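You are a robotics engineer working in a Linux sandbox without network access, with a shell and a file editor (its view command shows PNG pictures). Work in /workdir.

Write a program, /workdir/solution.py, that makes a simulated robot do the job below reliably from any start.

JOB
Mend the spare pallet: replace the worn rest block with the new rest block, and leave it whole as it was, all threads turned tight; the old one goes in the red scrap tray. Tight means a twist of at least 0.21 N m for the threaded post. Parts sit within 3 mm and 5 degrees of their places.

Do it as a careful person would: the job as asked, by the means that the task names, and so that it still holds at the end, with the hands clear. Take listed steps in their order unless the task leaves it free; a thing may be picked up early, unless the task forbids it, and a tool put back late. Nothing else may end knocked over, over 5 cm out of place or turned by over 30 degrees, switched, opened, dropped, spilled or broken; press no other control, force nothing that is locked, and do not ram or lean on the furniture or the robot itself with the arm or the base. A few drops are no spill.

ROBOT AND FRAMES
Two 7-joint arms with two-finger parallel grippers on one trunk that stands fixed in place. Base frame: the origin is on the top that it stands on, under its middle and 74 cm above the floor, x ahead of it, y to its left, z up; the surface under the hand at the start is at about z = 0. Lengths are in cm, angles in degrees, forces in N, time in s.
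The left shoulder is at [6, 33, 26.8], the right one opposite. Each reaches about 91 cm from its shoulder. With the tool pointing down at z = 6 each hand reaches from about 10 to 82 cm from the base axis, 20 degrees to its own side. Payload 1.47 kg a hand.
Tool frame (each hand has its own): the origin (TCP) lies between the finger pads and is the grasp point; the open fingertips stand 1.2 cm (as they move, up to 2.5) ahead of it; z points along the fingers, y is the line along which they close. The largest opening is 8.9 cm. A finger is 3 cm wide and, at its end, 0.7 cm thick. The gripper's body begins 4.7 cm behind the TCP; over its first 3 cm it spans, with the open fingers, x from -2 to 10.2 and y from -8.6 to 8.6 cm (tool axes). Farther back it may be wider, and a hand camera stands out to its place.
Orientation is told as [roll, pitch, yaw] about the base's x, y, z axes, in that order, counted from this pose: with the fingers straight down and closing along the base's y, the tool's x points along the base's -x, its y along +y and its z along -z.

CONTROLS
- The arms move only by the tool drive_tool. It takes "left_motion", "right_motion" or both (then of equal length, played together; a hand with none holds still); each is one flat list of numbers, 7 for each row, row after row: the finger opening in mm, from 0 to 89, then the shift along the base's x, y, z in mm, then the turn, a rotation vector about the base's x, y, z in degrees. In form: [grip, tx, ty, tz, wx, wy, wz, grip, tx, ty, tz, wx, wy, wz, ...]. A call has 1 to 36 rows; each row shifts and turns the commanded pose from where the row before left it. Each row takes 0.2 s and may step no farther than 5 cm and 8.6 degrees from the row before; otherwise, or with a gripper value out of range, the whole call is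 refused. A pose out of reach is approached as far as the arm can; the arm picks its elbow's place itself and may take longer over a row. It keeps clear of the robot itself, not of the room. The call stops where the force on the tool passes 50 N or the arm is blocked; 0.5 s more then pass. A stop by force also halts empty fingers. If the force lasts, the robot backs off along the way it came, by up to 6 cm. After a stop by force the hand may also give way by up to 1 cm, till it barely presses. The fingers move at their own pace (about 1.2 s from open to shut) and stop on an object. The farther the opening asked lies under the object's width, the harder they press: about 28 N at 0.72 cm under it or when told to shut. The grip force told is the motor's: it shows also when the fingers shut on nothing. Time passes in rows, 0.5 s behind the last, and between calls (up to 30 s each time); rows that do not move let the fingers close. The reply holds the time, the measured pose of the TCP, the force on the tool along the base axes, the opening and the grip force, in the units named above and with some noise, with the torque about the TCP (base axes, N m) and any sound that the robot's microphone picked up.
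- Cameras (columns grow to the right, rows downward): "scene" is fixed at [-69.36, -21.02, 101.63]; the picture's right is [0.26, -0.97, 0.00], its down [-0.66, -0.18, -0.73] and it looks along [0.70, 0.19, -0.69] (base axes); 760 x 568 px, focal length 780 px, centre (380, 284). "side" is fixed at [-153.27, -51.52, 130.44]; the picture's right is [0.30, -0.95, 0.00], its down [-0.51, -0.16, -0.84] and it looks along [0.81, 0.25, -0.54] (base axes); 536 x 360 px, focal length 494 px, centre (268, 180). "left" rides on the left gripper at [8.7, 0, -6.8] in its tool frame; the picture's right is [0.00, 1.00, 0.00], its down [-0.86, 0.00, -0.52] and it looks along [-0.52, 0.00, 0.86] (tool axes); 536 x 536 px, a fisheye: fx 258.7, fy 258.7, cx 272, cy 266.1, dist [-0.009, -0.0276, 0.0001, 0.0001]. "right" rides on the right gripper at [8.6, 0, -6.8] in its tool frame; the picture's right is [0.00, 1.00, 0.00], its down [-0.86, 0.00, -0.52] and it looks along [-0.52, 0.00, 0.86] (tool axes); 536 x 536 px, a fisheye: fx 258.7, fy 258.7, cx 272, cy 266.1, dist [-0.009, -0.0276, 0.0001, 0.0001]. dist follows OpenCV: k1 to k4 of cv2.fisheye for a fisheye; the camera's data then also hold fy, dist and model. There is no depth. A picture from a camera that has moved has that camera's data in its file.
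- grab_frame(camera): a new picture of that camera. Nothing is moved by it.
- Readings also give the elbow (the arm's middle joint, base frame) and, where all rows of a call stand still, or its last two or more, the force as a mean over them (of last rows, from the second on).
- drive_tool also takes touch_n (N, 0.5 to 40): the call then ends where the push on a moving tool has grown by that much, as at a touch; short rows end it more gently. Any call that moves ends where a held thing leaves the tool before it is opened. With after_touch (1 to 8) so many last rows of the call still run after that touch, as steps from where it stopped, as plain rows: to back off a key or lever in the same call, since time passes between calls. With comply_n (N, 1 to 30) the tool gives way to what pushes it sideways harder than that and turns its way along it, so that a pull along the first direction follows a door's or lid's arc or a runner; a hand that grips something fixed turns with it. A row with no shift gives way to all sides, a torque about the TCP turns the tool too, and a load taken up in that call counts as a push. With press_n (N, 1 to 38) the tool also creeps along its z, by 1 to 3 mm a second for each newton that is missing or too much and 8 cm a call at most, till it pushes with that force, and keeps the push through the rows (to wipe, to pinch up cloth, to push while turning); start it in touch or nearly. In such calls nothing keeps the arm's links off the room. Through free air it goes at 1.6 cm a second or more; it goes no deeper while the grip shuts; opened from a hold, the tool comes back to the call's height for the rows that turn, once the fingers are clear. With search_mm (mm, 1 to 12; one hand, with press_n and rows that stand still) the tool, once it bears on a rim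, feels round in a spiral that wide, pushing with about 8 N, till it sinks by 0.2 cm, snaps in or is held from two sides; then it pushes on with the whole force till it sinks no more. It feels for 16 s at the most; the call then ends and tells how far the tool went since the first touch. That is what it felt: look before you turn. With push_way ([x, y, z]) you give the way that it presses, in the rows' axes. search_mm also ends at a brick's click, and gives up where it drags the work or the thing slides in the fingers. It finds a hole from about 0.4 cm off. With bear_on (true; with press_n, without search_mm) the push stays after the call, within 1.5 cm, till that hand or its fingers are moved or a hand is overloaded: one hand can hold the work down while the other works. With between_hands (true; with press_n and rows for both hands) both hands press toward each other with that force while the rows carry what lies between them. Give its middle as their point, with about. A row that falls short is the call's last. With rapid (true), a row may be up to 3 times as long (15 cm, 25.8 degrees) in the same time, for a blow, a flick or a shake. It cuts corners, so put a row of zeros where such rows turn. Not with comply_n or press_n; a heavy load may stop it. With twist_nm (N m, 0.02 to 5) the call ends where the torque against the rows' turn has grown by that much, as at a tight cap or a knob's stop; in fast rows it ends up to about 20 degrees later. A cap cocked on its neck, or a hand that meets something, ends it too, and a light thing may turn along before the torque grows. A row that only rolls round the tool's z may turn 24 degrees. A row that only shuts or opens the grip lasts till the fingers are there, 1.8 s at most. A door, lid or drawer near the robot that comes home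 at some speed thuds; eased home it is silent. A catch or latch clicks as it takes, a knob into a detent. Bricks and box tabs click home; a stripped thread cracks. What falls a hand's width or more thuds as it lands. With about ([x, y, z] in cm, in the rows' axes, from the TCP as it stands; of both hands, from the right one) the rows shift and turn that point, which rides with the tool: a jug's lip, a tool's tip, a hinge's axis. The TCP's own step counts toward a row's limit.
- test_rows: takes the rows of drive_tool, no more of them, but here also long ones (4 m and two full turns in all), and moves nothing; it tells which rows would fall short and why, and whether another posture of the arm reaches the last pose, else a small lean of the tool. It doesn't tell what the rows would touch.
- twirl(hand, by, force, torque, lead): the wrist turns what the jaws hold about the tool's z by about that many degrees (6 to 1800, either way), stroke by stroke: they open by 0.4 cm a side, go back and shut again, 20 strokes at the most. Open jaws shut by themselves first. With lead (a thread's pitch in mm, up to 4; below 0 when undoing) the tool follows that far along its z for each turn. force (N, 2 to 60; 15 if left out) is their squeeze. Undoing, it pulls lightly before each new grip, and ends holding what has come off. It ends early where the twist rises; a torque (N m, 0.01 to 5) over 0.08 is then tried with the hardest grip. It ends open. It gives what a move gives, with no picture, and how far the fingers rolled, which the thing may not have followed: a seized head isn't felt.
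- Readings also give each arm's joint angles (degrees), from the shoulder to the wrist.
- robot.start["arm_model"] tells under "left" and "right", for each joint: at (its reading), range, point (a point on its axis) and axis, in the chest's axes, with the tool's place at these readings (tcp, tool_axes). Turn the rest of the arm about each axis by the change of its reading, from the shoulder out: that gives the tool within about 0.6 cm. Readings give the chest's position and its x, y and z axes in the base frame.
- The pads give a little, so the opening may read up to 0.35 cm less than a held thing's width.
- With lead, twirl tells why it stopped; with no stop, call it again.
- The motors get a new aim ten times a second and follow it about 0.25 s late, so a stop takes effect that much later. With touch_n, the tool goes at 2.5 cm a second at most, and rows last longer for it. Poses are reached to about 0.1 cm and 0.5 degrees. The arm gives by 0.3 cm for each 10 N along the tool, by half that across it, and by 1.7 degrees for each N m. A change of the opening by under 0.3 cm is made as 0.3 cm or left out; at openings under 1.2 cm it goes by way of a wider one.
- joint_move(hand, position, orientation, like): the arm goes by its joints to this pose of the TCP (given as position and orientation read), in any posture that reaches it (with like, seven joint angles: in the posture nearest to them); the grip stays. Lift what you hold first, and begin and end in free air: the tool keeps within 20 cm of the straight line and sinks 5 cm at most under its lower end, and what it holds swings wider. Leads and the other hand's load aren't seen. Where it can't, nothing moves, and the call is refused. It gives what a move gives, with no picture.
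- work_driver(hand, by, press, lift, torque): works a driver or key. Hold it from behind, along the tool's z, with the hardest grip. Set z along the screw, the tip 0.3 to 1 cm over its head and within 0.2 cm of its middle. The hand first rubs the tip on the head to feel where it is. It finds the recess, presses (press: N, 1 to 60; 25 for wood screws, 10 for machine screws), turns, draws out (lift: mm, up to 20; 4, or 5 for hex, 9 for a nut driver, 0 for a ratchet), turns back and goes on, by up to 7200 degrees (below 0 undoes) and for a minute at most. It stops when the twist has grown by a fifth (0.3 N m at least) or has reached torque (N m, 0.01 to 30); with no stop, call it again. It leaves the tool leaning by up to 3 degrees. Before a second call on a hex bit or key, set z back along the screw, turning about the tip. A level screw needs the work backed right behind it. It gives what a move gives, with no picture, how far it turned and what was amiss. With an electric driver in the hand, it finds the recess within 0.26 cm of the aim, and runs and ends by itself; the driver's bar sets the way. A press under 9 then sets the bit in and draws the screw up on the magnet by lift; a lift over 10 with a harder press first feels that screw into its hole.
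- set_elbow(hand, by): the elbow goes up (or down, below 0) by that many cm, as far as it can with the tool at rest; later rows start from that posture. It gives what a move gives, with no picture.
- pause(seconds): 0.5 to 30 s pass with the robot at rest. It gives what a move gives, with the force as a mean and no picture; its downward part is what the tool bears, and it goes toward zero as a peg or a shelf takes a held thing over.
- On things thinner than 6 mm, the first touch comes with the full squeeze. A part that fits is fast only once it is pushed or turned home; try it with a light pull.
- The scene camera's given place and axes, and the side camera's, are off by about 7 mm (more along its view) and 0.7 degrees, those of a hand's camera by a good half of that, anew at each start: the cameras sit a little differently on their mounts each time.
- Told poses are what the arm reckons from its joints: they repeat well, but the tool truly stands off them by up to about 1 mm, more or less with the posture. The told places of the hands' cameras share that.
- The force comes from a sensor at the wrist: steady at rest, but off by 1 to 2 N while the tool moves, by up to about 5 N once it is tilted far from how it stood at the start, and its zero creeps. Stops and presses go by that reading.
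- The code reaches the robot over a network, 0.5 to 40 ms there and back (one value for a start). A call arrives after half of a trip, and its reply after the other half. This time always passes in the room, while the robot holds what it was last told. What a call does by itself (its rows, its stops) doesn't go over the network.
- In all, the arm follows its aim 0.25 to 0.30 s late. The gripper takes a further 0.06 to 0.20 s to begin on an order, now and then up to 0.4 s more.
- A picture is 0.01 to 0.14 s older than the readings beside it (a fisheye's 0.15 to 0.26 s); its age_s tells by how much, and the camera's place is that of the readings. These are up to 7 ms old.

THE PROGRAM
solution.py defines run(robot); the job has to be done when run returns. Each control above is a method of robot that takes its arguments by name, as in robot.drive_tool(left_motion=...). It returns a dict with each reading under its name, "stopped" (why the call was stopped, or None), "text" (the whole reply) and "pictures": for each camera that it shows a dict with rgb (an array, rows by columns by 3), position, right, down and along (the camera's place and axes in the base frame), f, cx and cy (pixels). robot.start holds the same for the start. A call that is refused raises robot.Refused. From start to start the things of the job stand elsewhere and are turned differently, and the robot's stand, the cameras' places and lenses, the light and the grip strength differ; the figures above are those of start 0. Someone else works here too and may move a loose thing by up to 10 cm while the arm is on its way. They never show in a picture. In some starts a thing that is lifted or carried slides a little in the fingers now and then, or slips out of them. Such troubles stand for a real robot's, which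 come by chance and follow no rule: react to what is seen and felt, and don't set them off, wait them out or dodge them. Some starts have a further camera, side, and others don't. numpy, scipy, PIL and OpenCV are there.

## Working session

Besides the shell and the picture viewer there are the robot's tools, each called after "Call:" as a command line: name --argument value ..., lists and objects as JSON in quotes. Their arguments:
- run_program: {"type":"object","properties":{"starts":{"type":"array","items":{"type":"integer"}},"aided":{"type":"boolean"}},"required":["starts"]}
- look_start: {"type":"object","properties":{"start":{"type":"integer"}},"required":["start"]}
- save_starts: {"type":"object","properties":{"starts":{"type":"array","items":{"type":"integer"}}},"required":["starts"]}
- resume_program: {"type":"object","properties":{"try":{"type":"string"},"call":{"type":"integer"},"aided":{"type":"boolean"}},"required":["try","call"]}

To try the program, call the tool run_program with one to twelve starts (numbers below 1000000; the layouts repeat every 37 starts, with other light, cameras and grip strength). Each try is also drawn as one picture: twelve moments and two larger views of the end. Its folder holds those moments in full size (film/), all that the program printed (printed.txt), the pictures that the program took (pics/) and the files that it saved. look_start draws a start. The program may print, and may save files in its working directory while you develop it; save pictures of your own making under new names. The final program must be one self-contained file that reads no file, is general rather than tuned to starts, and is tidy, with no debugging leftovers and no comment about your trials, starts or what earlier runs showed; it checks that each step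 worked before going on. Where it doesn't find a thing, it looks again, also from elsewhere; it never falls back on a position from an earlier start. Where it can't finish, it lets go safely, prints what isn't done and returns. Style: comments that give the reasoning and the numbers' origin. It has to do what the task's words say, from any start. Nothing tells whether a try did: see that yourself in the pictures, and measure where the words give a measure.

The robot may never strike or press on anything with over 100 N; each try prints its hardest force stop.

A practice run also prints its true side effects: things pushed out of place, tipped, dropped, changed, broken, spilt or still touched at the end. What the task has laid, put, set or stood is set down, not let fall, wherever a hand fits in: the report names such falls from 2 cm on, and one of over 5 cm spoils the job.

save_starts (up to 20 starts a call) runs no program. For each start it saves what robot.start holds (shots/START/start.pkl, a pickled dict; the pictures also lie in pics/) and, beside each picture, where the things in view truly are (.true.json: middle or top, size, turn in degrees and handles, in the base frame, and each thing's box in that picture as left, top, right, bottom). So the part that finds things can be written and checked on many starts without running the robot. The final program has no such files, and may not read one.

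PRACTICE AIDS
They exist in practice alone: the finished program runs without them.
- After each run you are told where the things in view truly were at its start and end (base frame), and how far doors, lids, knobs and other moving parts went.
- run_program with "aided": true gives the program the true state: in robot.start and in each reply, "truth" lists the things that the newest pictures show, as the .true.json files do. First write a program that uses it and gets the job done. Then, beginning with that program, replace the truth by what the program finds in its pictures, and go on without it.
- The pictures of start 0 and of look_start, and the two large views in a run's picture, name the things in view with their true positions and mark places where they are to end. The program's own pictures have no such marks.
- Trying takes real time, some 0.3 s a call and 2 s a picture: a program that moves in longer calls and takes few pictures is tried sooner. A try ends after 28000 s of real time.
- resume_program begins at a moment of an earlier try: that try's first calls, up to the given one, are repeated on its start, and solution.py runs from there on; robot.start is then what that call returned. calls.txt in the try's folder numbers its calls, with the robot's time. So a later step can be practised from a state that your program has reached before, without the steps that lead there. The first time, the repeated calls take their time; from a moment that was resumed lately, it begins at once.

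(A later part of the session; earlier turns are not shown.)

Call:
run_program --starts '[5,7,8,10,13,14,16,20,3,34,36,15]' --aided true

```text
start 5: the program ran to its end; ended at 50 s after 35 calls; force stops 0; side effects: none; picture: runs/011_start5/film.png
truly, at the start (base frame, cm): new rest block middle [28.9, -39.8, 3.3], turned -77.0 degrees; keeper plate middle [27.0, -22.5, 4.1], turned -45.0 degrees; threaded post middle [22.8, -18.2, 11.5], turned -45.0 degrees; threaded post middle [31.3, -26.7, 11.5], turned -45.0 degrees; worn rest block middle [27.0, -22.5, 5.7], turned -45.0 degrees; red scrap tray top [53.6, -39.4, 0.4], turned -62.0 degrees; leaflet middle [59.7, 2.0, 13.3], turned -45.0 degrees; spare pallet middle [30.7, -18.8, 3.0], turned -45.0 degrees; scrap tray middle [53.6, -39.4, 2.5], turned -62.0 degrees; post stand middle [13.3, -5.6, 1.5], turned -51.0 degrees
truly, at the end (base frame, cm): new rest block middle [25.4, -41.9, 2.2], turned 1.0 degrees; keeper plate middle [27.0, -22.5, 4.1], turned -45.0 degrees; threaded post middle [22.8, -18.2, 11.5], turned -45.0 degrees; threaded post middle [31.3, -26.7, 11.5], turned -45.0 degrees; worn rest block middle [27.0, -22.5, 5.7], turned -45.0 degrees; red scrap tray top [53.6, -39.4, 0.4], turned -62.0 degrees; spare pallet middle [30.7, -18.8, 3.0], turned -45.0 degrees; scrap tray middle [53.6, -39.4, 2.5], turned -62.0 degrees; post stand middle [13.3, -5.6, 1.5], turned -51.0 degrees
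5.58, 29.99] [0.2, -0.1, -105.0] F [-0.1  0.   0.1] T [0.0, -0.01, 0.0] w 8.87 0.1 q [44, -43, 22, 138, 15, 83, -16]   
line t 23.8 [13.25, -5.6, 20.01] [0.0, -0.1, -104.8] F [ 0.16  0.28 -0.37] T [0.0, 0.03, -0.01] w 8.87 0.0 q [45, -41, 27, 153, 19, 66, -17]   
line t 25.2 [13.36, -5.6, 30.0] [0.1, 0.0, -104.9] F [ 0.  -0.1 -0.2] T [0.01, 0.01, -0.02] w 8.87 0.0 q [44, -43, 22, 138, 15, 83, -16]   
arc t 30.7 [53.59, -39.41, 30.04] [0.0, 0.0, 172.6] F [0.  0.3 0.4] T [-0.02, 0.02, -0.01] w 8.87 0.0 q [0, 0, -8, 105, 0, 75, 0]   
line t 32.2 [53.59, -39.4, 23.98] [-0.1, -0.1, 172.5] F [ 0.08 -0.08 -0.37] T [0.03, 0.0, -0.01] w 8.87 0.0 q [0, 2, -8, 113, 0, 65, 0]   
line t 33.4 [53.6, -39.38, 30.03] [-0.1, 0.0, 172.5] F [ 0.2  0.1 -0.4] T [-0.01, 0.04, -0.01] w 8.87 0.0 q [0, 0, -8, 105, 0, 75, 0]   
arc t 35.7 [28.89, -39.75, 30.07] [-0.2, 0.2, 103.0] F [ 0.  -0.1  0.1] T [0.02, 0.02, -0.01] w 5.98 0.1 q [-15, -49, -1, 144, -1, 85, 62]   
line t 37.9 [28.92, -39.8, 16.06] [0.0, 0.1, 103.2] F [ 0.46 -0.11 -0.44] T [0.02, 0.03, -0.01] w 5.98 0.2 q [-14, -46, -2, 165, -2, 60, 62]   
line t 42.7 [28.85, -39.79, 5.31] [0.0, 0.1, 103.2] F [ 0.1  0.  -0.1] T [-0.01, 0.02, 0.0] w 5.98 0.0 q [-15, -26, -2, 175, -2, 31, 62]   
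grip t 44.6 [28.86, -39.79, 5.23] [-0.1, 0.1, 103.2] F [-0.14  0.06  0.02] T [-0.02, 0.0, -0.01] w 3.4 27.7 q [-15, -25, -2, 175, -2, 30, 62]   
INHAND grip [-0.02 -0.03 -1.93] -180 0 3.4 
line t 46.2 [28.81, -39.74, 7.2] [0.0, 0.1, 103.3] F [ 0.3 -0.1 -2.2] T [0.02, 0.04, -0.01] w 3.4 28.1 q [-15, -31, -2, 174, -2, 37, 62]   
INHAND 2cm [-0.05  0.02 -1.9 ] -180 0 3.4 
line t 47.7 [28.89, -39.81, 20.12] [-0.3, 0.2, 103.2] F [ 0.3 -0.2  0. ] T [0.02, 0.06, -0.01] w 2.01 0.1 q [-15, -49, -1, 160, -1, 68, 61] STOP stopped in row 6 (right hand): the held thing left the tool; the commanded pose is now the measured one 
INHAND up [ -1.18   3.97 -17.9 ] -102 100 2.01 stopped in row 6 (right hand): the held thing left the tool; the commanded pose is now the measured one
grip t 49.3 [28.9, -39.81, 20.1] [-0.1, 0.2, 103.2] F [ 0.11  0.   -0.19] T [0.0, 0.01, -0.01] w 5.98 0.1 q [-15, -48, -1, 160, -1, 68, 61]   
line t 50.0 [28.9, -39.81, 20.1] [-0.1, 0.2, 103.2] F [ 0.11  0.02 -0.19] T [0.01, 0.02, -0.01] w 5.98 0.0 q [-15, -49, -1, 160, -1, 68, 61]   
   TRUTH [('new rest block', [25.4, -41.9, 2.2], 1.0, 100)]
TIPPED {'name': 'new rest block', 'centre': [25.4, -41.9, 2.2], 'size': [7.2, 5.2, 6.6], 'yaw': 1.0, 'tilt': 100, 'foot_top_z': [-0.9, 5.3]}

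start 7: the program ran to its end; ended at 112 s after 71 calls; force stops 0; side effects: none; picture: runs/011_start7/film.png
truly, at the start (base frame, cm): new rest block middle [27.2, -50.9, 3.3], turned 143.0 degrees; keeper plate middle [27.0, -29.6, 4.1], turned -45.0 degrees; threaded post middle [22.8, -25.3, 11.5], turned -45.0 degrees; threaded post middle [31.3, -33.8, 11.5], turned -45.0 degrees; worn rest block middle [27.0, -29.6, 5.7], turned -45.0 degrees; red scrap tray top [51.7, -44.5, 0.4], turned -11.0 degrees; leaflet middle [49.0, -3.8, 13.3], turned -49.0 degrees; spare pallet middle [30.7, -25.8, 3.0], turned -45.0 degrees; scrap tray middle [51.7, -44.5, 2.5], turned -11.0 degrees; post stand middle [13.7, -12.9, 1.5], turned -42.0 degrees
truly, at the end (base frame, cm): new rest block middle [27.3, -51.1, 3.3], turned 143.0 degrees; keeper plate middle [27.0, -29.6, 4.1], turned -45.0 degrees; threaded post middle [22.8, -25.3, 11.5], turned -45.0 degrees; threaded post middle [31.3, -33.8, 11.5], turned -45.0 degrees; worn rest block middle [27.0, -29.6, 5.7], turned -45.0 degrees; red scrap tray top [51.7, -44.5, 0.4], turned -11.0 degrees; scrap tray middle [51.7, -44.5, 2.5], turned -11.0 degrees; spare pallet middle [30.7, -25.8, 3.0], turned -45.0 degrees; post stand middle [13.7, -12.9, 1.5], turned -42.0 degrees; leaflet middle [49.0, -3.8, 13.3], turned -49.0 degrees
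2.8] F [-0.05 -0.07 -0.09] T [0.01, -0.03, 0.01] w 6.04 0.1 q [-16, -17, -28, 167, -17, 29, 8]   
line t 86.7 [27.21, -50.97, 16.06] [0.0, 0.2, 142.8] F [ 0.2 -0.1 -0.1] T [0.01, 0.03, -0.02] w 6.04 0.1 q [-18, -37, -22, 159, -16, 57, 10]   
   TRUTH [('new rest block', [27.3, -51.0, 3.3], 143.0, 0)]
arc t 87.5 [27.32, -50.93, 16.04] [0.0, 0.0, 142.8] F [0.  0.2 0.3] T [-0.02, 0.0, 0.0] w 6.04 0.0 q [-18, -37, -22, 159, -16, 57, 10]   
line t 88.7 [27.31, -50.93, 16.03] [0.0, 0.0, 142.8] F [-0.06  0.11  0.14] T [-0.03, -0.01, 0.0] w 6.04 0.0 q [-18, -37, -22, 159, -16, 57, 10]   
line t 93.6 [27.25, -50.99, 5.21] [0.0, 0.0, 142.8] F [-0.1  0.   0.3] T [-0.01, -0.02, 0.02] w 6.04 0.0 q [-17, -17, -27, 167, -16, 29, 8]   
grip t 95.4 [27.24, -50.99, 5.21] [0.0, 0.0, 142.8] F [-0.19  0.02  0.46] T [0.02, -0.04, -0.01] w 3.39 27.8 q [-17, -17, -27, 167, -16, 29, 8]   
INHAND grip [ 0.03  0.03 -1.91] 0 0 3.39 
line t 97.0 [27.31, -50.97, 7.22] [0.0, 0.0, 142.8] F [ 0.  -0.3 -1.7] T [0.04, -0.01, 0.01] w 3.39 27.7 q [-18, -22, -26, 166, -17, 35, 9]   
INHAND 2cm [-0.01  0.03 -1.92] 0 0 3.39 
line t 99.4 [27.27, -50.95, 27.97] [0.0, 0.0, 142.8] F [-0.1  0.1 -1.7] T [-0.01, 0.0, 0.0] w 3.39 27.7 q [-17, -42, -17, 142, -12, 79, 10]   
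INHAND up [-0.13 -0.04 -1.87] 0 0 3.39 
arc t 101.8 [26.95, -29.59, 27.93] [0.2, 0.0, 172.6] F [-0.1 -0.2 -1.8] T [0.03, 0.0, 0.0] w 3.39 28.1 q [3, -56, 4, 150, 3, 85, 12]   
INHAND over [-0.05 -0.   -1.83] 0 0 3.39 
arc t 104.2 [27.3, -51.02, 27.97] [-0.1, -0.2, 142.7] F [-0.2  0.2 -2.1] T [-0.03, 0.0, -0.01] w 3.39 27.9 q [-18, -42, -17, 142, -11, 79, 9]   
INHAND back [ 0.01 -0.01 -1.87] 0 0 3.39 
line t 107.0 [27.25, -51.0, 7.04] [0.0, -0.2, 142.8] F [ 0.26 -0.2  -2.29] T [0.06, -0.01, 0.0] w 3.39 27.9 q [-17, -21, -27, 166, -17, 35, 9]   
INHAND down [-0.05 -0.03 -1.94] 0 0 3.39 
line t 108.9 [27.26, -51.0, 5.23] [0.0, -0.1, 142.8] F [ 0.1  0.  -1.6] T [0.01, 0.01, 0.01] w 3.39 27.7 q [-16, -17, -28, 167, -16, 29, 8] STOP stopped in row 7 (right hand): the force on the tool changed by as much as was asked; the commanded pose now lies on the row's line, as far along as the tool got 
grip t 110.3 [27.27, -51.01, 5.23] [0.0, -0.1, 142.8] F [-0.04  0.01 -0.4 ] T [0.0, -0.01, -0.01] w 6.04 0.0 q [-16, -17, -28, 167, -16, 29, 8]   
line t 111.9 [27.26, -50.96, 15.97] [0.0, 0.1, 142.8] F [-0.2  0.1  0.1] T [-0.01, -0.02, 0.01] w 6.04 0.1 q [-18, -37, -22, 159, -15, 57, 10]   
   TRUTH [('new rest block', [27.3, -51.1, 3.3], 143.0, 0)]

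start 8: the program ran to its end; ended at 113 s after 71 calls; force stops 0; side effects: none; picture: runs/011_start8/film.png
truly, at the start (base frame, cm): new rest block middle [27.6, -50.8, 3.3], turned 81.0 degrees; keeper plate middle [27.0, -29.6, 4.1], turned -45.0 degrees; threaded post middle [22.8, -25.3, 11.5], turned -45.0 degrees; threaded post middle [31.3, -33.8, 11.5], turned -45.0 degrees; worn rest block middle [27.0, -29.6, 5.7], turned -45.0 degrees; red scrap tray top [57.8, -42.7, 0.4], turned -24.0 degrees; leaflet middle [45.4, -7.1, 13.3], turned -47.0 degrees; spare pallet middle [30.7, -25.8, 3.0], turned -45.0 degrees; scrap tray middle [57.8, -42.7, 2.5], turned -24.0 degrees; post stand middle [9.8, -12.5, 1.5], turned -62.0 degrees
truly, at the end (base frame, cm): new rest block middle [27.8, -50.9, 3.3], turned 81.0 degrees; keeper plate middle [27.0, -29.6, 4.1], turned -45.0 degrees; threaded post middle [22.8, -25.3, 11.5], turned -45.0 degrees; threaded post middle [31.3, -33.8, 11.5], turned -45.0 degrees; worn rest block middle [27.0, -29.6, 5.7], turned -45.0 degrees; red scrap tray top [57.8, -42.7, 0.4], turned -24.0 degrees; spare pallet middle [30.7, -25.8, 3.0], turned -45.0 degrees; scrap tray middle [57.8, -42.7, 2.5], turned -24.0 degrees; leaflet middle [45.4, -7.1, 13.3], turned -47.0 degrees
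17] [0.0, 0.0, 81.0] F [-0.05 -0.28 -0.81] T [0.08, -0.01, 0.01] w 6.03 0.0 q [-25, -15, -17, 167, -9, 28, 66]   
line t 87.9 [27.65, -50.81, 15.96] [-0.1, 0.1, 81.1] F [-0.1 -0.1 -0.5] T [0.01, -0.02, 0.01] w 6.03 0.2 q [-26, -35, -13, 159, -9, 55, 67]   
   TRUTH [('new rest block', [27.8, -50.8, 3.3], 81.0, 0)]
arc t 88.7 [27.77, -50.76, 15.98] [0.0, 0.0, 81.0] F [ 0.   0.  -0.3] T [-0.01, 0.0, 0.01] w 6.03 0.1 q [-26, -35, -13, 159, -9, 55, 67]   
line t 89.9 [27.76, -50.76, 15.97] [0.0, 0.0, 81.0] F [-0.19 -0.21 -0.46] T [0.03, -0.03, 0.01] w 6.03 0.0 q [-26, -35, -13, 159, -9, 55, 67]   
line t 94.8 [27.77, -50.76, 5.19] [0.0, 0.0, 81.0] F [ 0.  -0.2 -0.3] T [0.03, 0.0, 0.0] w 6.03 0.0 q [-26, -15, -16, 167, -9, 28, 66]   
grip t 96.5 [27.77, -50.76, 5.19] [0.0, 0.0, 81.0] F [-0.12 -0.25 -0.08] T [0.08, -0.07, 0.02] w 3.41 28.1 q [-26, -15, -16, 167, -9, 28, 66]   
INHAND grip [-0.13 -0.05 -1.89] 0 0 3.41 
line t 98.1 [27.8, -50.75, 7.25] [-0.1, 0.0, 81.0] F [-0.2  0.  -2.1] T [0.0, -0.02, 0.01] w 3.41 28.0 q [-26, -20, -15, 166, -9, 34, 66]   
INHAND 2cm [-0.05 -0.   -1.95] 0 0 3.41 
line t 100.5 [27.79, -50.68, 28.02] [0.0, 0.0, 81.1] F [ 0.1  0.  -2.3] T [-0.01, 0.0, 0.0] w 3.41 28.0 q [-26, -40, -10, 142, -7, 78, 67]   
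INHAND up [-0.12 -0.03 -1.92] 0 0 3.41 
arc t 102.9 [26.93, -29.53, 27.92] [0.0, 0.3, 110.9] F [ 0.3  0.2 -2.7] T [-0.03, 0.05, 0.0] w 3.41 27.8 q [-5, -56, 9, 150, 7, 86, 69]   
INHAND over [-0.08 -0.04 -1.92] 0 0 3.41 
arc t 105.4 [27.8, -50.79, 27.98] [0.0, -0.1, 81.2] F [-0.1  0.1 -2.2] T [-0.03, -0.01, 0.0] w 3.41 27.7 q [-26, -40, -10, 142, -6, 78, 66]   
INHAND back [-0.11 -0.02 -1.88] 0 0 3.41 
line t 108.1 [27.73, -50.75, 7.02] [0.0, -0.1, 81.2] F [ 0.22 -0.5  -2.53] T [0.04, -0.01, 0.0] w 3.41 28.7 q [-27, -20, -14, 166, -9, 33, 66]   
INHAND down [-0.04 -0.08 -1.92] 0 0 3.41 
line t 110.1 [27.78, -50.76, 5.19] [0.0, -0.1, 81.2] F [ 0.1  0.1 -2.2] T [-0.01, 0.02, 0.0] w 3.41 27.8 q [-26, -15, -15, 167, -8, 28, 65] STOP stopped in row 7 (right hand): the force on the tool changed by as much as was asked; the commanded pose now lies on the row's line, as far along as the tool got 
grip t 111.4 [27.78, -50.76, 5.2] [0.0, -0.1, 80.7] F [-0.05  0.01 -0.61] T [-0.01, -0.01, 0.0] w 6.03 0.0 q [-26, -15, -15, 167, -8, 28, 66]   
line t 113.0 [27.77, -50.76, 16.02] [-0.1, 0.0, 80.7] F [ 0.3  0.  -0.2] T [-0.01, 0.05, 0.01] w 6.03 0.0 q [-28, -35, -11, 159, -8, 55, 66]   
   TRUTH [('new rest block', [27.8, -50.9, 3.3], 81.0, 0)]

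start 10: the program ran to its end; ended at 110 s after 71 calls; force stops 0; side effects: none; picture: runs/011_start10/film.png
truly, at the start (base frame, cm): new rest block middle [33.3, -47.0, 3.3], turned 52.0 degrees; keeper plate middle [27.0, -22.5, 4.1], turned -45.0 degrees; threaded post middle [22.8, -18.2, 11.5], turned -45.0 degrees; threaded post middle [31.3, -26.7, 11.5], turned -45.0 degrees; worn rest block middle [27.0, -22.5, 5.7], turned -45.0 degrees; red scrap tray top [51.5, -34.6, 0.4], turned -65.0 degrees; leaflet middle [58.7, -3.6, 13.3], turned -40.0 degrees; spare pallet middle [30.7, -18.8, 3.0], turned -45.0 degrees; scrap tray middle [51.5, -34.6, 2.5], turned -65.0 degrees
truly, at the end (base frame, cm): new rest block middle [33.3, -47.0, 3.3], turned 52.0 degrees; keeper plate middle [27.0, -22.5, 4.1], turned -45.0 degrees; threaded post middle [22.8, -18.2, 11.5], turned -45.0 degrees; threaded post middle [31.3, -26.7, 11.5], turned -45.0 degrees; worn rest block middle [27.0, -22.5, 5.7], turned -45.0 degrees; red scrap tray top [51.5, -34.6, 0.4], turned -65.0 degrees; scrap tray middle [51.5, -34.6, 2.5], turned -65.0 degrees; spare pallet middle [30.7, -18.8, 3.0], turned -45.0 degrees
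  0.06] T [0.04, -0.11, 0.0] w 6.03 0.0 q [7, -12, -38, 162, -15, 29, -68]   
line t 85.3 [33.27, -47.04, 15.99] [0.2, -0.1, -128.3] F [ 0.1 -0.1  0.6] T [0.01, -0.01, 0.0] w 6.03 0.1 q [3, -32, -30, 154, -18, 55, -64]   
   TRUTH [('new rest block', [33.3, -47.0, 3.3], 52.0, 0)]
arc t 86.0 [33.36, -46.98, 15.98] [0.1, -0.1, -127.8] F [-0.6  0.   0.5] T [0.0, -0.09, 0.0] w 6.03 0.0 q [3, -31, -30, 154, -18, 55, -64]   
line t 87.2 [33.36, -46.98, 15.98] [0.1, -0.1, -127.8] F [-0.62 -0.18  0.56] T [0.01, -0.11, -0.01] w 6.03 0.0 q [3, -31, -30, 154, -18, 55, -64]   
line t 92.1 [33.31, -46.98, 5.13] [0.0, -0.1, -127.8] F [-0.7 -0.1  0.2] T [0.01, -0.1, 0.0] w 6.03 0.1 q [7, -12, -37, 162, -15, 28, -68]   
grip t 93.8 [33.32, -46.99, 5.13] [0.1, -0.1, -127.8] F [-0.57 -0.21  0.66] T [-0.05, -0.18, 0.02] w 3.4 27.2 q [7, -12, -37, 162, -15, 28, -68]   
INHAND grip [ 0.02 -0.01 -1.83] -180 0 3.4 
line t 95.4 [33.32, -46.98, 7.14] [0.1, -0.1, -127.9] F [-0.8 -0.3 -1.7] T [0.02, -0.1, 0.0] w 3.4 28.3 q [5, -16, -35, 161, -17, 34, -67]   
INHAND 2cm [ 0.02 -0.01 -1.84] -180 0 3.4 
line t 97.7 [33.32, -46.95, 27.94] [0.0, -0.1, -127.8] F [-0.4 -0.1 -1.6] T [0.03, -0.06, 0.0] w 3.4 27.5 q [3, -38, -23, 138, -14, 77, -64]   
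INHAND up [-0.03 -0.05 -1.84] -180 0 3.4 
arc t 100.3 [26.99, -22.41, 27.94] [0.0, 0.1, -97.8] F [-0.6 -0.3 -1.3] T [0.05, -0.09, -0.01] w 3.4 28.3 q [25, -50, 1, 148, 1, 82, -56]   
INHAND over [-0.01  0.01 -1.84] -180 0 3.4 
arc t 103.0 [33.27, -47.0, 27.94] [0.0, 0.0, -127.9] F [-0.5 -0.2 -1.3] T [0.02, -0.08, -0.01] w 3.4 27.9 q [4, -38, -24, 139, -15, 77, -64]   
INHAND back [-0.02  0.02 -1.84] -180 0 3.4 
line t 105.7 [33.29, -46.97, 6.96] [0.0, 0.0, -128.0] F [-0.44 -0.09 -1.65] T [0.0, -0.11, 0.01] w 3.4 27.7 q [6, -16, -36, 161, -17, 34, -67]   
INHAND down [ 0.02  0.03 -1.86] -180 0 3.4 
line t 107.6 [33.3, -46.96, 5.18] [0.0, -0.1, -127.9] F [-0.7  0.2 -1.4] T [-0.02, -0.11, 0.0] w 3.4 28.1 q [7, -12, -38, 162, -15, 29, -68] STOP stopped in row 7 (right hand): the force on the tool changed by as much as was asked; the commanded pose now lies on the row's line, as far along as the tool got 
grip t 108.9 [33.33, -46.97, 5.15] [0.0, -0.1, -127.9] F [-0.73  0.04  0.35] T [0.02, -0.12, 0.0] w 6.03 0.0 q [7, -12, -38, 162, -15, 29, -68]   
line t 110.5 [33.27, -46.96, 15.99] [0.1, 0.0, -127.9] F [-0.5 -0.1  0.6] T [0.0, -0.08, -0.01] w 6.03 0.0 q [3, -32, -30, 154, -18, 55, -64]   
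   TRUTH [('new rest block', [33.3, -47.0, 3.3], 52.0, 0)]

start 13: the program ran to its end; ended at 102 s after 67 calls; force stops 0; side effects: none; picture: runs/011_start13/film.png
truly, at the start (base frame, cm): new rest block middle [36.9, -50.3, 3.3], turned -36.0 degrees; keeper plate middle [27.0, -29.6, 4.1], turned -45.0 degrees; threaded post middle [22.8, -25.3, 11.5], turned -45.0 degrees; threaded post middle [31.3, -33.8, 11.5], turned -45.0 degrees; worn rest block middle [27.0, -29.6, 5.7], turned -45.0 degrees; red scrap tray top [59.1, -46.5, 0.4], turned -21.0 degrees; leaflet middle [53.1, 0.4, 13.3], turned -42.0 degrees; spare pallet middle [30.7, -25.8, 3.0], turned -45.0 degrees; scrap tray middle [59.1, -46.5, 2.5], turned -21.0 degrees
truly, at the end (base frame, cm): new rest block middle [36.8, -50.4, 3.3], turned -37.0 degrees; keeper plate middle [27.0, -29.6, 4.1], turned -45.0 degrees; threaded post middle [22.8, -25.3, 11.5], turned -45.0 degrees; threaded post middle [31.3, -33.8, 11.5], turned -45.0 degrees; worn rest block middle [27.0, -29.6, 5.7], turned -45.0 degrees; red scrap tray top [59.1, -46.5, 0.4], turned -21.0 degrees; scrap tray middle [59.1, -46.5, 2.5], turned -21.0 degrees; spare pallet middle [30.7, -25.8, 3.0], turned -45.0 degrees; leaflet middle [53.1, 0.4, 13.3], turned -42.0 degrees
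.2] T [-0.01, 0.0, 0.01] w 3.4 27.7 q [-16, -25, -12, 132, -5, 72, 11]   
INHAND back [-0.11  0.03 -2.21] -180 1 3.4 
line t 83.5 [36.82, -50.42, 7.02] [-0.3, -0.1, 144.2] F [ 0.35 -0.2  -2.33] T [0.03, 0.01, 0.02] w 3.4 28.2 q [-15, -5, -15, 152, -2, 32, 7]   
INHAND down [-0.03  0.09 -2.22] -180 1 3.4 
line t 85.1 [36.82, -50.41, 5.59] [-0.3, -0.1, 144.2] F [-0.4  0.1 -1.8] T [-0.01, -0.06, 0.01] w 3.4 28.0 q [-15, -2, -15, 152, 0, 30, 6] STOP stopped in row 6 (right hand): the force on the tool changed by as much as was asked; the commanded pose now lies on the row's line, as far along as the tool got 
grip t 86.4 [36.82, -50.41, 5.59] [-0.3, -0.1, 144.2] F [-0.26 -0.07 -0.27] T [0.03, -0.04, 0.0] w 6.04 0.1 q [-15, -2, -15, 152, 0, 30, 6]   
line t 88.0 [36.8, -50.4, 16.01] [-0.3, -0.1, 144.2] F [-0.4  0.  -0.2] T [-0.01, -0.05, -0.01] w 6.04 0.1 q [-16, -18, -13, 146, -5, 51, 10]   
   TRUTH [('new rest block', [36.8, -50.5, 3.3], -36.0, 0)]
arc t 88.8 [36.81, -50.43, 16.01] [0.2, 0.1, 143.7] F [0. 0. 0.] T [0.01, 0.0, 0.0] w 6.04 0.0 q [-16, -18, -13, 146, -5, 51, 11]   
line t 89.9 [36.82, -50.43, 16.01] [0.1, 0.0, 143.7] F [0.   0.01 0.03] T [-0.01, -0.02, 0.0] w 6.04 0.2 q [-16, -18, -13, 146, -5, 51, 11]   
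line t 94.7 [36.79, -50.5, 5.16] [0.1, 0.0, 143.7] F [ 0.  -0.1  0. ] T [0.02, 0.01, 0.02] w 6.04 0.1 q [-15, -1, -14, 153, -1, 29, 8]   
grip t 96.7 [36.79, -50.5, 5.17] [0.1, 0.1, 143.7] F [ 0.19 -0.01  0.27] T [0.01, 0.03, 0.02] w 3.4 27.2 q [-15, -1, -14, 153, -1, 28, 8]   
INHAND grip [-0.06  0.07 -1.87] -180 0 3.4 
line t 98.2 [36.83, -50.5, 7.18] [0.1, 0.0, 143.6] F [ 0.1 -0.3 -1.9] T [0.03, 0.02, 0.0] w 3.4 28.4 q [-16, -5, -14, 152, -2, 33, 9]   
INHAND 2cm [-0.04  0.1  -1.88] -180 0 3.4 
line t 100.1 [36.78, -50.48, 22.22] [0.1, 0.1, 143.7] F [ 0.  -0.3 -0.5] T [0.06, 0.01, 0.0] w 2.04 0.1 q [-16, -23, -12, 140, -5, 62, 11] STOP stopped in row 7 (right hand): the held thing left the tool; the commanded pose is now the measured one ['heard: thud']
INHAND up [  0.06  -0.11 -18.92] 179 0 2.04 stopped in row 7 (right hand): the held thing left the tool; the commanded pose is now the measured one
grip t 101.4 [36.8, -50.48, 22.23] [0.1, 0.1, 143.7] F [ 0.12 -0.14 -0.04] T [0.03, 0.03, 0.0] w 6.04 0.0 q [-16, -23, -12, 140, -5, 62, 11]   
line t 102.2 [36.8, -50.48, 22.23] [0.1, 0.1, 143.7] F [ 0.1  -0.16 -0.03] T [0.06, 0.02, 0.0] w 6.04 0.0 q [-16, -23, -12, 140, -5, 62, 11]   
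   TRUTH [('new rest block', [36.8, -50.4, 3.3], -37.0, 0)]

start 14: the program ran to its end; ended at 54 s after 38 calls; force stops 0; side effects: none; picture: runs/011_start14/film.png
truly, at the start (base frame, cm): new rest block middle [23.0, -41.1, 3.3], turned 41.0 degrees; keeper plate middle [27.0, -29.6, 4.1], turned -45.0 degrees; threaded post middle [22.8, -25.3, 11.5], turned -45.0 degrees; threaded post middle [31.3, -33.8, 11.5], turned -45.0 degrees; worn rest block middle [27.0, -29.6, 5.7], turned -45.0 degrees; red scrap tray top [56.2, -45.8, 0.4], turned -77.0 degrees; leaflet middle [45.3, 1.0, 13.3], turned -25.0 degrees; spare pallet middle [30.7, -25.8, 3.0], turned -45.0 degrees; scrap tray middle [56.2, -45.8, 2.5], turned -77.0 degrees; post stand middle [8.5, -13.7, 1.5], turned -80.0 degrees
truly, at the end (base frame, cm): new rest block middle [23.0, -41.1, 3.3], turned 41.0 degrees; keeper plate middle [27.0, -29.6, 4.1], turned -45.0 degrees; threaded post middle [22.8, -25.3, 11.5], turned -45.0 degrees; threaded post middle [31.3, -33.8, 11.5], turned -45.0 degrees; worn rest block middle [27.0, -29.6, 5.7], turned -45.0 degrees; red scrap tray top [56.2, -45.8, 0.4], turned -77.0 degrees; spare pallet middle [30.7, -25.8, 3.0], turned -45.0 degrees; post stand middle [8.5, -13.7, 1.5], turned -80.0 degrees; scrap tray middle [56.2, -45.8, 2.5], turned -77.0 degrees; leaflet middle [45.3, 1.0, 13.3], turned -25.0 degrees
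.7] F [-0.4  0.  -0.4] T [0.0, -0.06, 0.01] w 8.88 0.0 q [-4, 8, -11, 96, 2, 77, -1]   
arc t 37.5 [23.01, -41.06, 30.01] [0.2, 0.1, -139.0] F [ 0.3 -0.2 -0.2] T [0.03, 0.04, 0.0] w 6.0 0.1 q [-3, -62, -12, 148, -11, 93, -50]   
line t 39.6 [23.0, -41.02, 16.1] [-0.1, 0.1, -139.1] F [ 0.39 -0.12 -0.41] T [0.03, 0.03, 0.0] w 6.0 0.1 q [-6, -65, -19, 172, -18, 73, -50]   
line t 42.4 [23.0, -41.02, 11.67] [0.0, 0.3, -139.0] F [-0.9 -0.5  0.6] T [0.1, -0.1, 0.05] w 6.0 0.0 q [-9, -62, -22, 178, -21, 64, -51] STOP stopped in row 3 (right hand): the force on the tool changed by as much as was asked; the commanded pose now lies on the row's line, as far along as the tool got 
BLOCKED
   TRUTH [('new rest block', [23.0, -41.1, 3.3], 41.0, 0)]
line t 43.3 [23.06, -41.17, 16.14] [0.1, 0.1, -139.1] F [ 0.3 -0.3  0.1] T [0.04, 0.03, 0.0] w 6.0 0.0 q [-7, -65, -19, 172, -18, 73, -50]   
arc t 44.1 [23.0, -41.15, 16.02] [-0.2, -0.4, -139.1] F [ 0.1 -0.3  0.1] T [0.04, 0.03, 0.0] w 6.0 0.0 q [-6, -65, -18, 171, -18, 73, -50]   
line t 45.2 [23.0, -41.15, 16.03] [-0.1, -0.4, -139.1] F [-0.03 -0.04 -0.14] T [0.0, 0.0, 0.0] w 6.0 0.0 q [-6, -65, -18, 171, -18, 73, -50]   
line t 47.9 [23.01, -41.09, 11.78] [-0.1, -0.2, -139.0] F [-1.  -0.2  0. ] T [0.06, -0.1, 0.05] w 6.0 0.0 q [-8, -61, -21, 177, -21, 64, -50] STOP stopped in row 3 (right hand): the force on the tool changed by as much as was asked; the commanded pose now lies on the row's line, as far along as the tool got 
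BLOCKED
   TRUTH [('new rest block', [23.0, -41.1, 3.3], 41.0, 0)]
line t 48.8 [22.98, -41.11, 16.04] [0.0, -0.4, -139.1] F [-0.1 -0.1 -0.3] T [0.02, -0.02, 0.0] w 6.0 0.0 q [-7, -65, -18, 172, -18, 73, -50]   
arc t 49.6 [22.98, -41.11, 16.02] [0.0, 0.1, -139.1] F [-0.1 -0.1 -0.3] T [0.01, -0.02, 0.0] w 6.0 0.1 q [-7, -65, -19, 172, -18, 73, -50]   
line t 50.7 [22.98, -41.11, 16.02] [0.0, 0.1, -139.1] F [ 0.03 -0.12 -0.25] T [0.02, 0.02, 0.0] w 6.0 0.0 q [-7, -65, -19, 172, -18, 73, -50]   
line t 53.4 [22.98, -41.1, 11.62] [0.0, 0.2, -139.0] F [-0.9 -0.5  0.2] T [0.07, -0.09, 0.03] w 6.0 0.1 q [-9, -62, -22, 178, -21, 64, -51] STOP stopped in row 3 (right hand): the force on the tool changed by as much as was asked; the commanded pose now lies on the row's line, as far along as the tool got 
BLOCKED
   TRUTH [('new rest block', [23.0, -41.1, 3.3], 41.0, 0)]
line t 54.4 [23.02, -41.16, 16.04] [0.1, 0.1, -139.1] F [ 0.4  0.1 -0.3] T [-0.02, 0.06, 0.0] w 6.0 0.0 q [-7, -65, -19, 172, -18, 73, -50]

start 16: the program ran to its end; ended at 97 s after 67 calls; force stops 0; side effects: none; picture: runs/011_start16/film.png
truly, at the start (base frame, cm): new rest block middle [25.2, -41.3, 3.3], turned 127.0 degrees; keeper plate middle [27.0, -29.6, 4.1], turned -45.0 degrees; threaded post middle [22.8, -25.3, 11.5], turned -45.0 degrees; threaded post middle [31.3, -33.8, 11.5], turned -45.0 degrees; worn rest block middle [27.0, -29.6, 5.7], turned -45.0 degrees; red scrap tray top [53.3, -52.1, 0.4], turned -56.0 degrees; leaflet middle [45.1, -7.0, 13.3], turned -47.0 degrees; spare pallet middle [30.7, -25.8, 3.0], turned -45.0 degrees; post stand middle [12.4, -5.5, 1.5], turned -65.0 degrees; scrap tray middle [53.3, -52.1, 2.5], turned -56.0 degrees
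truly, at the end (base frame, cm): new rest block middle [27.1, -40.4, 4.9], turned 88.0 degrees; keeper plate middle [27.0, -29.5, 4.1], turned -45.0 degrees; threaded post middle [22.8, -25.3, 11.5], turned -45.0 degrees; threaded post middle [31.3, -33.8, 11.5], turned -45.0 degrees; worn rest block middle [27.0, -29.6, 5.7], turned -45.0 degrees; red scrap tray top [53.3, -52.1, 0.4], turned -56.0 degrees; spare pallet middle [30.7, -25.8, 3.0], turned -45.0 degrees; scrap tray middle [53.3, -52.1, 2.5], turned -56.0 degrees; leaflet middle [45.1, -7.0, 13.3], turned -47.0 degrees; post stand middle [12.4, -5.5, 1.5], turned -65.0 degrees
 -1.8] T [-0.05, 0.02, 0.0] w 3.39 27.6 q [-12, -57, -8, 150, -6, 86, 38]   
INHAND back [-0.03 -0.03 -1.9 ] 0 0 3.39 
line t 79.1 [25.14, -41.25, 7.0] [-0.1, -0.2, 127.0] F [ 0.55 -0.15 -2.27] T [0.02, 0.0, 0.0] w 3.39 27.8 q [-15, -41, -14, 179, -13, 42, 38]   
INHAND down [-0.08 -0.01 -1.9 ] 0 0 3.39 
line t 80.8 [25.17, -41.25, 5.24] [-0.1, -0.2, 127.0] F [ 0.2  0.5 -1.8] T [-0.08, 0.04, 0.0] w 3.39 27.9 q [-15, -35, -14, 180, -14, 35, 38] STOP stopped in row 6 (right hand): the force on the tool changed by as much as was asked; the commanded pose now lies on the row's line, as far along as the tool got 
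grip t 82.2 [25.18, -41.3, 5.25] [-0.2, -0.2, 127.0] F [ 0.04  0.32 -0.22] T [-0.05, -0.01, 0.0] w 6.05 0.0 q [-15, -35, -14, 180, -14, 35, 38]   
line t 83.7 [25.14, -41.29, 15.95] [-0.1, -0.1, 127.0] F [ 0.4  0.2 -0.2] T [-0.03, 0.07, -0.01] w 6.05 0.0 q [-14, -56, -10, 170, -9, 66, 37]   
   TRUTH [('new rest block', [25.2, -41.4, 3.3], 127.0, 0)]
arc t 84.4 [25.2, -41.47, 16.01] [0.0, 0.2, 127.0] F [0.3 0.1 0.2] T [-0.02, 0.05, -0.01] w 6.05 0.0 q [-14, -56, -10, 170, -9, 66, 37]   
line t 85.5 [25.2, -41.47, 16.01] [0.0, 0.3, 127.0] F [0.33 0.04 0.23] T [0.03, 0.03, -0.01] w 6.05 0.1 q [-14, -56, -10, 170, -9, 66, 37]   
line t 90.4 [25.19, -41.43, 5.22] [0.1, 0.2, 127.0] F [0.2 0.  0. ] T [0.0, 0.04, -0.01] w 6.05 0.0 q [-16, -35, -13, 180, -13, 35, 38]   
grip t 92.1 [25.19, -41.43, 5.23] [0.1, 0.2, 127.0] F [0.27 0.12 0.06] T [-0.05, 0.02, -0.02] w 3.39 27.8 q [-16, -35, -13, 180, -13, 35, 38]   
INHAND grip [ 0.02 -0.03 -1.93] 0 0 3.39 
line t 93.6 [25.25, -41.46, 7.3] [0.0, 0.3, 127.0] F [ 0.3  0.3 -0.3] T [-0.04, 0.03, -0.01] w 3.39 0.2 q [-16, -41, -12, 179, -12, 42, 37]   
INHAND 2cm [ 0.04 -0.08 -4.  ] 0 0 3.39 
line t 95.2 [25.26, -41.46, 19.35] [0.0, 0.3, 127.0] F [0.4 0.2 0.2] T [-0.05, 0.06, 0.0] w 2.04 0.1 q [-13, -58, -9, 165, -8, 72, 38] STOP stopped in row 6 (right hand): the held thing left the tool; the commanded pose is now the measured one 
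INHAND up [ -0.19  -2.11 -14.45] -39 45 2.04 stopped in row 6 (right hand): the held thing left the tool; the commanded pose is now the measured one
grip t 96.6 [25.26, -41.45, 19.33] [0.0, 0.3, 127.0] F [0.21 0.16 0.14] T [-0.03, 0.05, -0.01] w 6.05 0.0 q [-13, -57, -9, 165, -8, 72, 38]   
line t 97.3 [25.26, -41.45, 19.33] [0.0, 0.3, 127.0] F [0.21 0.15 0.09] T [-0.03, 0.07, -0.01] w 6.05 0.1 q [-13, -57, -9, 165, -8, 72, 38]   
   TRUTH [('new rest block', [27.1, -40.4, 4.9], 88.0, 45)]

start 20: the program ran to its end; ended at 111 s after 71 calls; force stops 0; side effects: none; picture: runs/011_start20/film.png
truly, at the start (base frame, cm): new rest block middle [21.9, -47.7, 3.3], turned -143.0 degrees; keeper plate middle [27.0, -29.6, 4.1], turned -45.0 degrees; threaded post middle [22.8, -25.3, 11.5], turned -45.0 degrees; threaded post middle [31.3, -33.8, 11.5], turned -45.0 degrees; worn rest block middle [27.0, -29.6, 5.7], turned -45.0 degrees; red scrap tray top [60.4, -40.9, 0.4], turned -82.0 degrees; leaflet middle [45.4, -1.3, 13.3], turned -28.0 degrees; scrap tray middle [60.4, -40.9, 2.5], turned -82.0 degrees; spare pallet middle [30.7, -25.8, 3.0], turned -45.0 degrees
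truly, at the end (base frame, cm): new rest block middle [22.2, -47.9, 3.3], turned -143.0 degrees; keeper plate middle [27.0, -29.6, 4.1], turned -45.0 degrees; threaded post middle [22.8, -25.3, 11.5], turned -45.0 degrees; threaded post middle [31.3, -33.8, 11.5], turned -45.0 degrees; worn rest block middle [27.0, -29.6, 5.7], turned -45.0 degrees; red scrap tray top [60.4, -40.9, 0.4], turned -82.0 degrees; spare pallet middle [30.7, -25.8, 3.0], turned -45.0 degrees; post stand middle [8.4, -13.7, 1.5], turned -63.0 degrees; scrap tray middle [60.4, -40.9, 2.5], turned -82.0 degrees; leaflet middle [45.4, -1.3, 13.3], turned -28.0 degrees
, 0.0] w 6.05 0.2 q [-23, -34, -30, 178, -28, 36, -62]   
line t 87.2 [21.94, -47.83, 16.06] [0.1, 0.1, -143.0] F [-0.2 -0.2 -0.1] T [0.02, -0.01, 0.0] w 6.05 0.1 q [-21, -56, -22, 168, -20, 67, -63]   
   TRUTH [('new rest block', [22.1, -47.9, 3.3], -143.0, 0)]
arc t 88.0 [22.07, -47.9, 16.03] [0.0, 0.1, -143.0] F [-0.2  0.   0.1] T [0.0, -0.02, 0.0] w 6.05 0.1 q [-20, -55, -22, 168, -20, 67, -63]   
line t 89.2 [22.06, -47.89, 16.02] [0.0, 0.1, -143.0] F [-0.25 -0.08  0.05] T [0.02, -0.02, 0.0] w 6.05 0.0 q [-20, -55, -22, 168, -20, 67, -63]   
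line t 94.1 [22.0, -47.87, 5.26] [-0.1, 0.1, -143.0] F [-0.4 -0.1  0. ] T [0.01, -0.06, 0.0] w 6.05 0.0 q [-23, -34, -30, 178, -29, 36, -62]   
grip t 95.8 [22.0, -47.87, 5.25] [-0.1, 0.1, -143.0] F [-0.41  0.06 -0.12] T [-0.04, -0.01, 0.02] w 3.39 28.0 q [-23, -34, -30, 178, -29, 36, -62]   
INHAND grip [-0.06  0.09 -1.95] 0 0 3.39 
line t 97.4 [22.05, -47.87, 7.21] [0.0, 0.1, -143.0] F [-0.2 -0.1 -2.3] T [0.0, -0.02, 0.0] w 3.39 27.7 q [-22, -40, -29, 176, -27, 43, -62]   
INHAND 2cm [-0.1   0.11 -1.91] 0 0 3.39 
line t 99.8 [22.01, -47.81, 28.01] [-0.1, 0.1, -143.0] F [-0.2 -0.1 -2.1] T [0.01, -0.02, 0.0] w 3.39 28.3 q [-17, -57, -16, 149, -14, 87, -63]   
INHAND up [-0.07  0.05 -1.91] 0 0 3.39 
arc t 101.7 [26.92, -29.47, 27.99] [-0.1, -0.2, -113.0] F [-0.4  0.1 -2.1] T [-0.02, -0.05, 0.0] w 3.39 28.1 q [5, -55, 3, 150, 2, 86, -61]   
INHAND over [-0.1   0.05 -1.99] 0 0 3.39 
arc t 103.8 [22.03, -47.91, 28.05] [-0.1, -0.1, -143.2] F [-0.2  0.2 -1.9] T [-0.04, -0.01, 0.0] w 3.39 27.9 q [-16, -57, -17, 149, -14, 87, -62]   
INHAND back [-0.07  0.04 -1.95] 0 0 3.39 
line t 106.6 [22.06, -47.9, 7.02] [-0.1, -0.1, -143.2] F [-0.22 -0.26 -2.49] T [0.01, -0.06, 0.0] w 3.39 27.5 q [-22, -39, -29, 176, -28, 43, -61]   
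INHAND down [-0.12  0.09 -2.52] 0 1 3.39 
line t 108.2 [22.03, -47.89, 5.82] [-0.1, -0.1, -143.2] F [-0.1  0.  -1.6] T [0.01, -0.02, 0.0] w 3.39 28.0 q [-22, -36, -30, 177, -29, 38, -61] STOP stopped in row 5 (right hand): the force on the tool changed by as much as was asked; the commanded pose now lies on the row's line, as far along as the tool got 
grip t 109.3 [22.03, -47.89, 5.82] [-0.1, -0.1, -143.2] F [-0.05 -0.04 -0.25] T [0.03, -0.01, 0.0] w 6.05 0.1 q [-22, -36, -30, 177, -29, 38, -61]   
line t 110.9 [22.03, -47.88, 16.01] [0.0, -0.1, -143.1] F [0.1 0.2 0. ] T [-0.03, 0.01, -0.01] w 6.05 0.1 q [-20, -56, -23, 168, -20, 67, -62]   
   TRUTH [('new rest block', [22.2, -47.9, 3.3], -143.0, 0)]

start 3: the program ran to its end; ended at 101 s after 67 calls; force stops 0; side effects: none; picture: runs/011_start3/film.png
truly, at the start (base frame, cm): new rest block middle [12.5, 11.2, 3.3], turned 59.0 degrees; keeper plate middle [27.0, 29.6, 4.1], turned -135.0 degrees; threaded post middle [31.3, 33.8, 11.5], turned -135.0 degrees; threaded post middle [22.8, 25.3, 11.5], turned -135.0 degrees; worn rest block middle [27.0, 29.6, 5.7], turned -135.0 degrees; red scrap tray top [16.8, -5.9, 0.4], turned -138.0 degrees; post stand middle [44.7, 45.8, 1.5], turned -115.0 degrees; spare pallet middle [30.7, 25.8, 3.0], turned -135.0 degrees; leaflet middle [60.7, 4.9, 13.3], turned -135.0 degrees; scrap tray middle [16.8, -5.9, 2.5], turned -138.0 degrees
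truly, at the end (base frame, cm): new rest block middle [11.7, 10.5, 3.3], turned 57.0 degrees; keeper plate middle [27.0, 29.6, 4.1], turned -135.0 degrees; threaded post middle [31.3, 33.8, 11.5], turned -135.0 degrees; threaded post middle [22.8, 25.3, 11.5], turned -135.0 degrees; worn rest block middle [27.0, 29.6, 5.7], turned -135.0 degrees; red scrap tray top [16.8, -5.9, 0.4], turned -138.0 degrees; scrap tray middle [16.8, -5.9, 2.5], turned -138.0 degrees; spare pallet middle [30.7, 25.8, 3.0], turned -135.0 degrees; leaflet middle [60.7, 4.9, 13.3], turned -135.0 degrees
one
grip t 75.2 [12.44, 11.11, 28.0] [-0.1, -0.1, 59.0] F [0.21 0.29 0.25] T [-0.06, 0.06, -0.01] w 6.05 0.1 q [85, -52, -8, 148, -6, 84, -40]   
line t 75.9 [12.44, 11.11, 28.0] [-0.1, -0.1, 59.0] F [0.18 0.3  0.28] T [-0.03, 0.05, 0.0] w 6.05 0.1 q [85, -52, -8, 148, -6, 84, -40]   
   TRUTH [('new rest block', [11.7, 10.6, 3.3], 57.0, 0)]
arc t 77.4 [11.66, 10.66, 16.03] [0.0, 0.0, 57.1] F [ 0.  -0.1  0.4] T [0.01, 0.0, -0.01] w 6.05 0.0 q [85, -49, -10, 167, -8, 62, -40]   
line t 78.6 [11.69, 10.64, 16.02] [-0.1, 0.1, 57.0] F [ 0.05 -0.15  0.36] T [0.02, 0.03, 0.0] w 6.05 0.1 q [85, -49, -10, 167, -8, 62, -40]   
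line t 83.4 [11.73, 10.68, 5.22] [-0.1, 0.1, 57.1] F [0.2 0.  0.5] T [-0.01, 0.05, 0.01] w 6.05 0.1 q [84, -28, -12, 176, -11, 32, -40]   
grip t 85.3 [11.73, 10.68, 5.23] [-0.1, 0.1, 57.1] F [ 0.27 -0.02  0.5 ] T [0.02, 0.03, 0.01] w 3.4 27.7 q [84, -28, -12, 176, -11, 32, -40]   
INHAND grip [-0.08 -0.01 -1.93] 0 0 3.4 
line t 86.8 [11.69, 10.65, 7.17] [-0.1, 0.1, 57.0] F [ 0.3  0.1 -2.2] T [-0.02, 0.03, 0.01] w 3.4 27.4 q [84, -34, -11, 175, -10, 38, -40]   
INHAND 2cm [-0.03 -0.03 -1.87] 0 0 3.4 
line t 89.2 [11.68, 10.63, 28.04] [-0.1, 0.0, 57.0] F [ 0.4  0.2 -1.8] T [-0.03, 0.05, 0.01] w 3.4 27.3 q [86, -52, -7, 148, -6, 83, -40]   
INHAND up [-0.01 -0.03 -1.94] 0 0 3.4 
arc t 91.5 [26.96, 29.65, 28.0] [0.3, -0.1, 87.1] F [ 0.1 -0.3 -1.8] T [0.05, 0.01, 0.01] w 3.4 28.0 q [60, -67, -29, 148, -27, 96, -48]   
INHAND over [-0.05 -0.05 -1.9 ] 0 0 3.4 
arc t 93.8 [11.63, 10.59, 28.04] [0.1, 0.0, 57.1] F [ 0.3  0.  -1.8] T [0.0, 0.05, 0.0] w 3.4 28.1 q [87, -51, -7, 148, -6, 83, -40]   
INHAND back [-0.09 -0.03 -1.94] 0 0 3.4 
line t 96.5 [11.66, 10.63, 7.05] [0.1, 0.0, 57.2] F [ 0.29 -0.3  -2.24] T [-0.02, -0.01, -0.01] w 3.4 27.9 q [84, -33, -12, 175, -10, 38, -40]   
INHAND down [-0.06  0.03 -1.95] 0 0 3.4 
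line t 98.5 [11.73, 10.6, 5.24] [0.2, 0.0, 57.2] F [ 0.6 -0.1 -1.9] T [0.01, 0.08, 0.0] w 3.4 28.4 q [84, -28, -12, 176, -10, 32, -41] STOP stopped in row 7 (left hand): the force on the tool changed by as much as was asked; the commanded pose now lies on the row's line, as far along as the tool got 
grip t 99.8 [11.73, 10.6, 5.24] [0.1, 0.0, 57.2] F [ 0.41  0.2  -0.2 ] T [-0.04, 0.05, 0.0] w 6.05 0.0 q [84, -28, -12, 176, -10, 32, -41]   
line t 101.3 [11.71, 10.63, 15.99] [0.0, 0.1, 57.2] F [-0.1  0.   0.2] T [-0.01, 0.0, -0.02] w 6.05 0.0 q [84, -48, -9, 167, -7, 62, -41]   
   TRUTH [('new rest block', [11.7, 10.5, 3.3], 57.0, 0)]

start 34: the program ran to its end; ended at 118 s after 71 calls; force stops 0; side effects: none; picture: runs/011_start34/film.png
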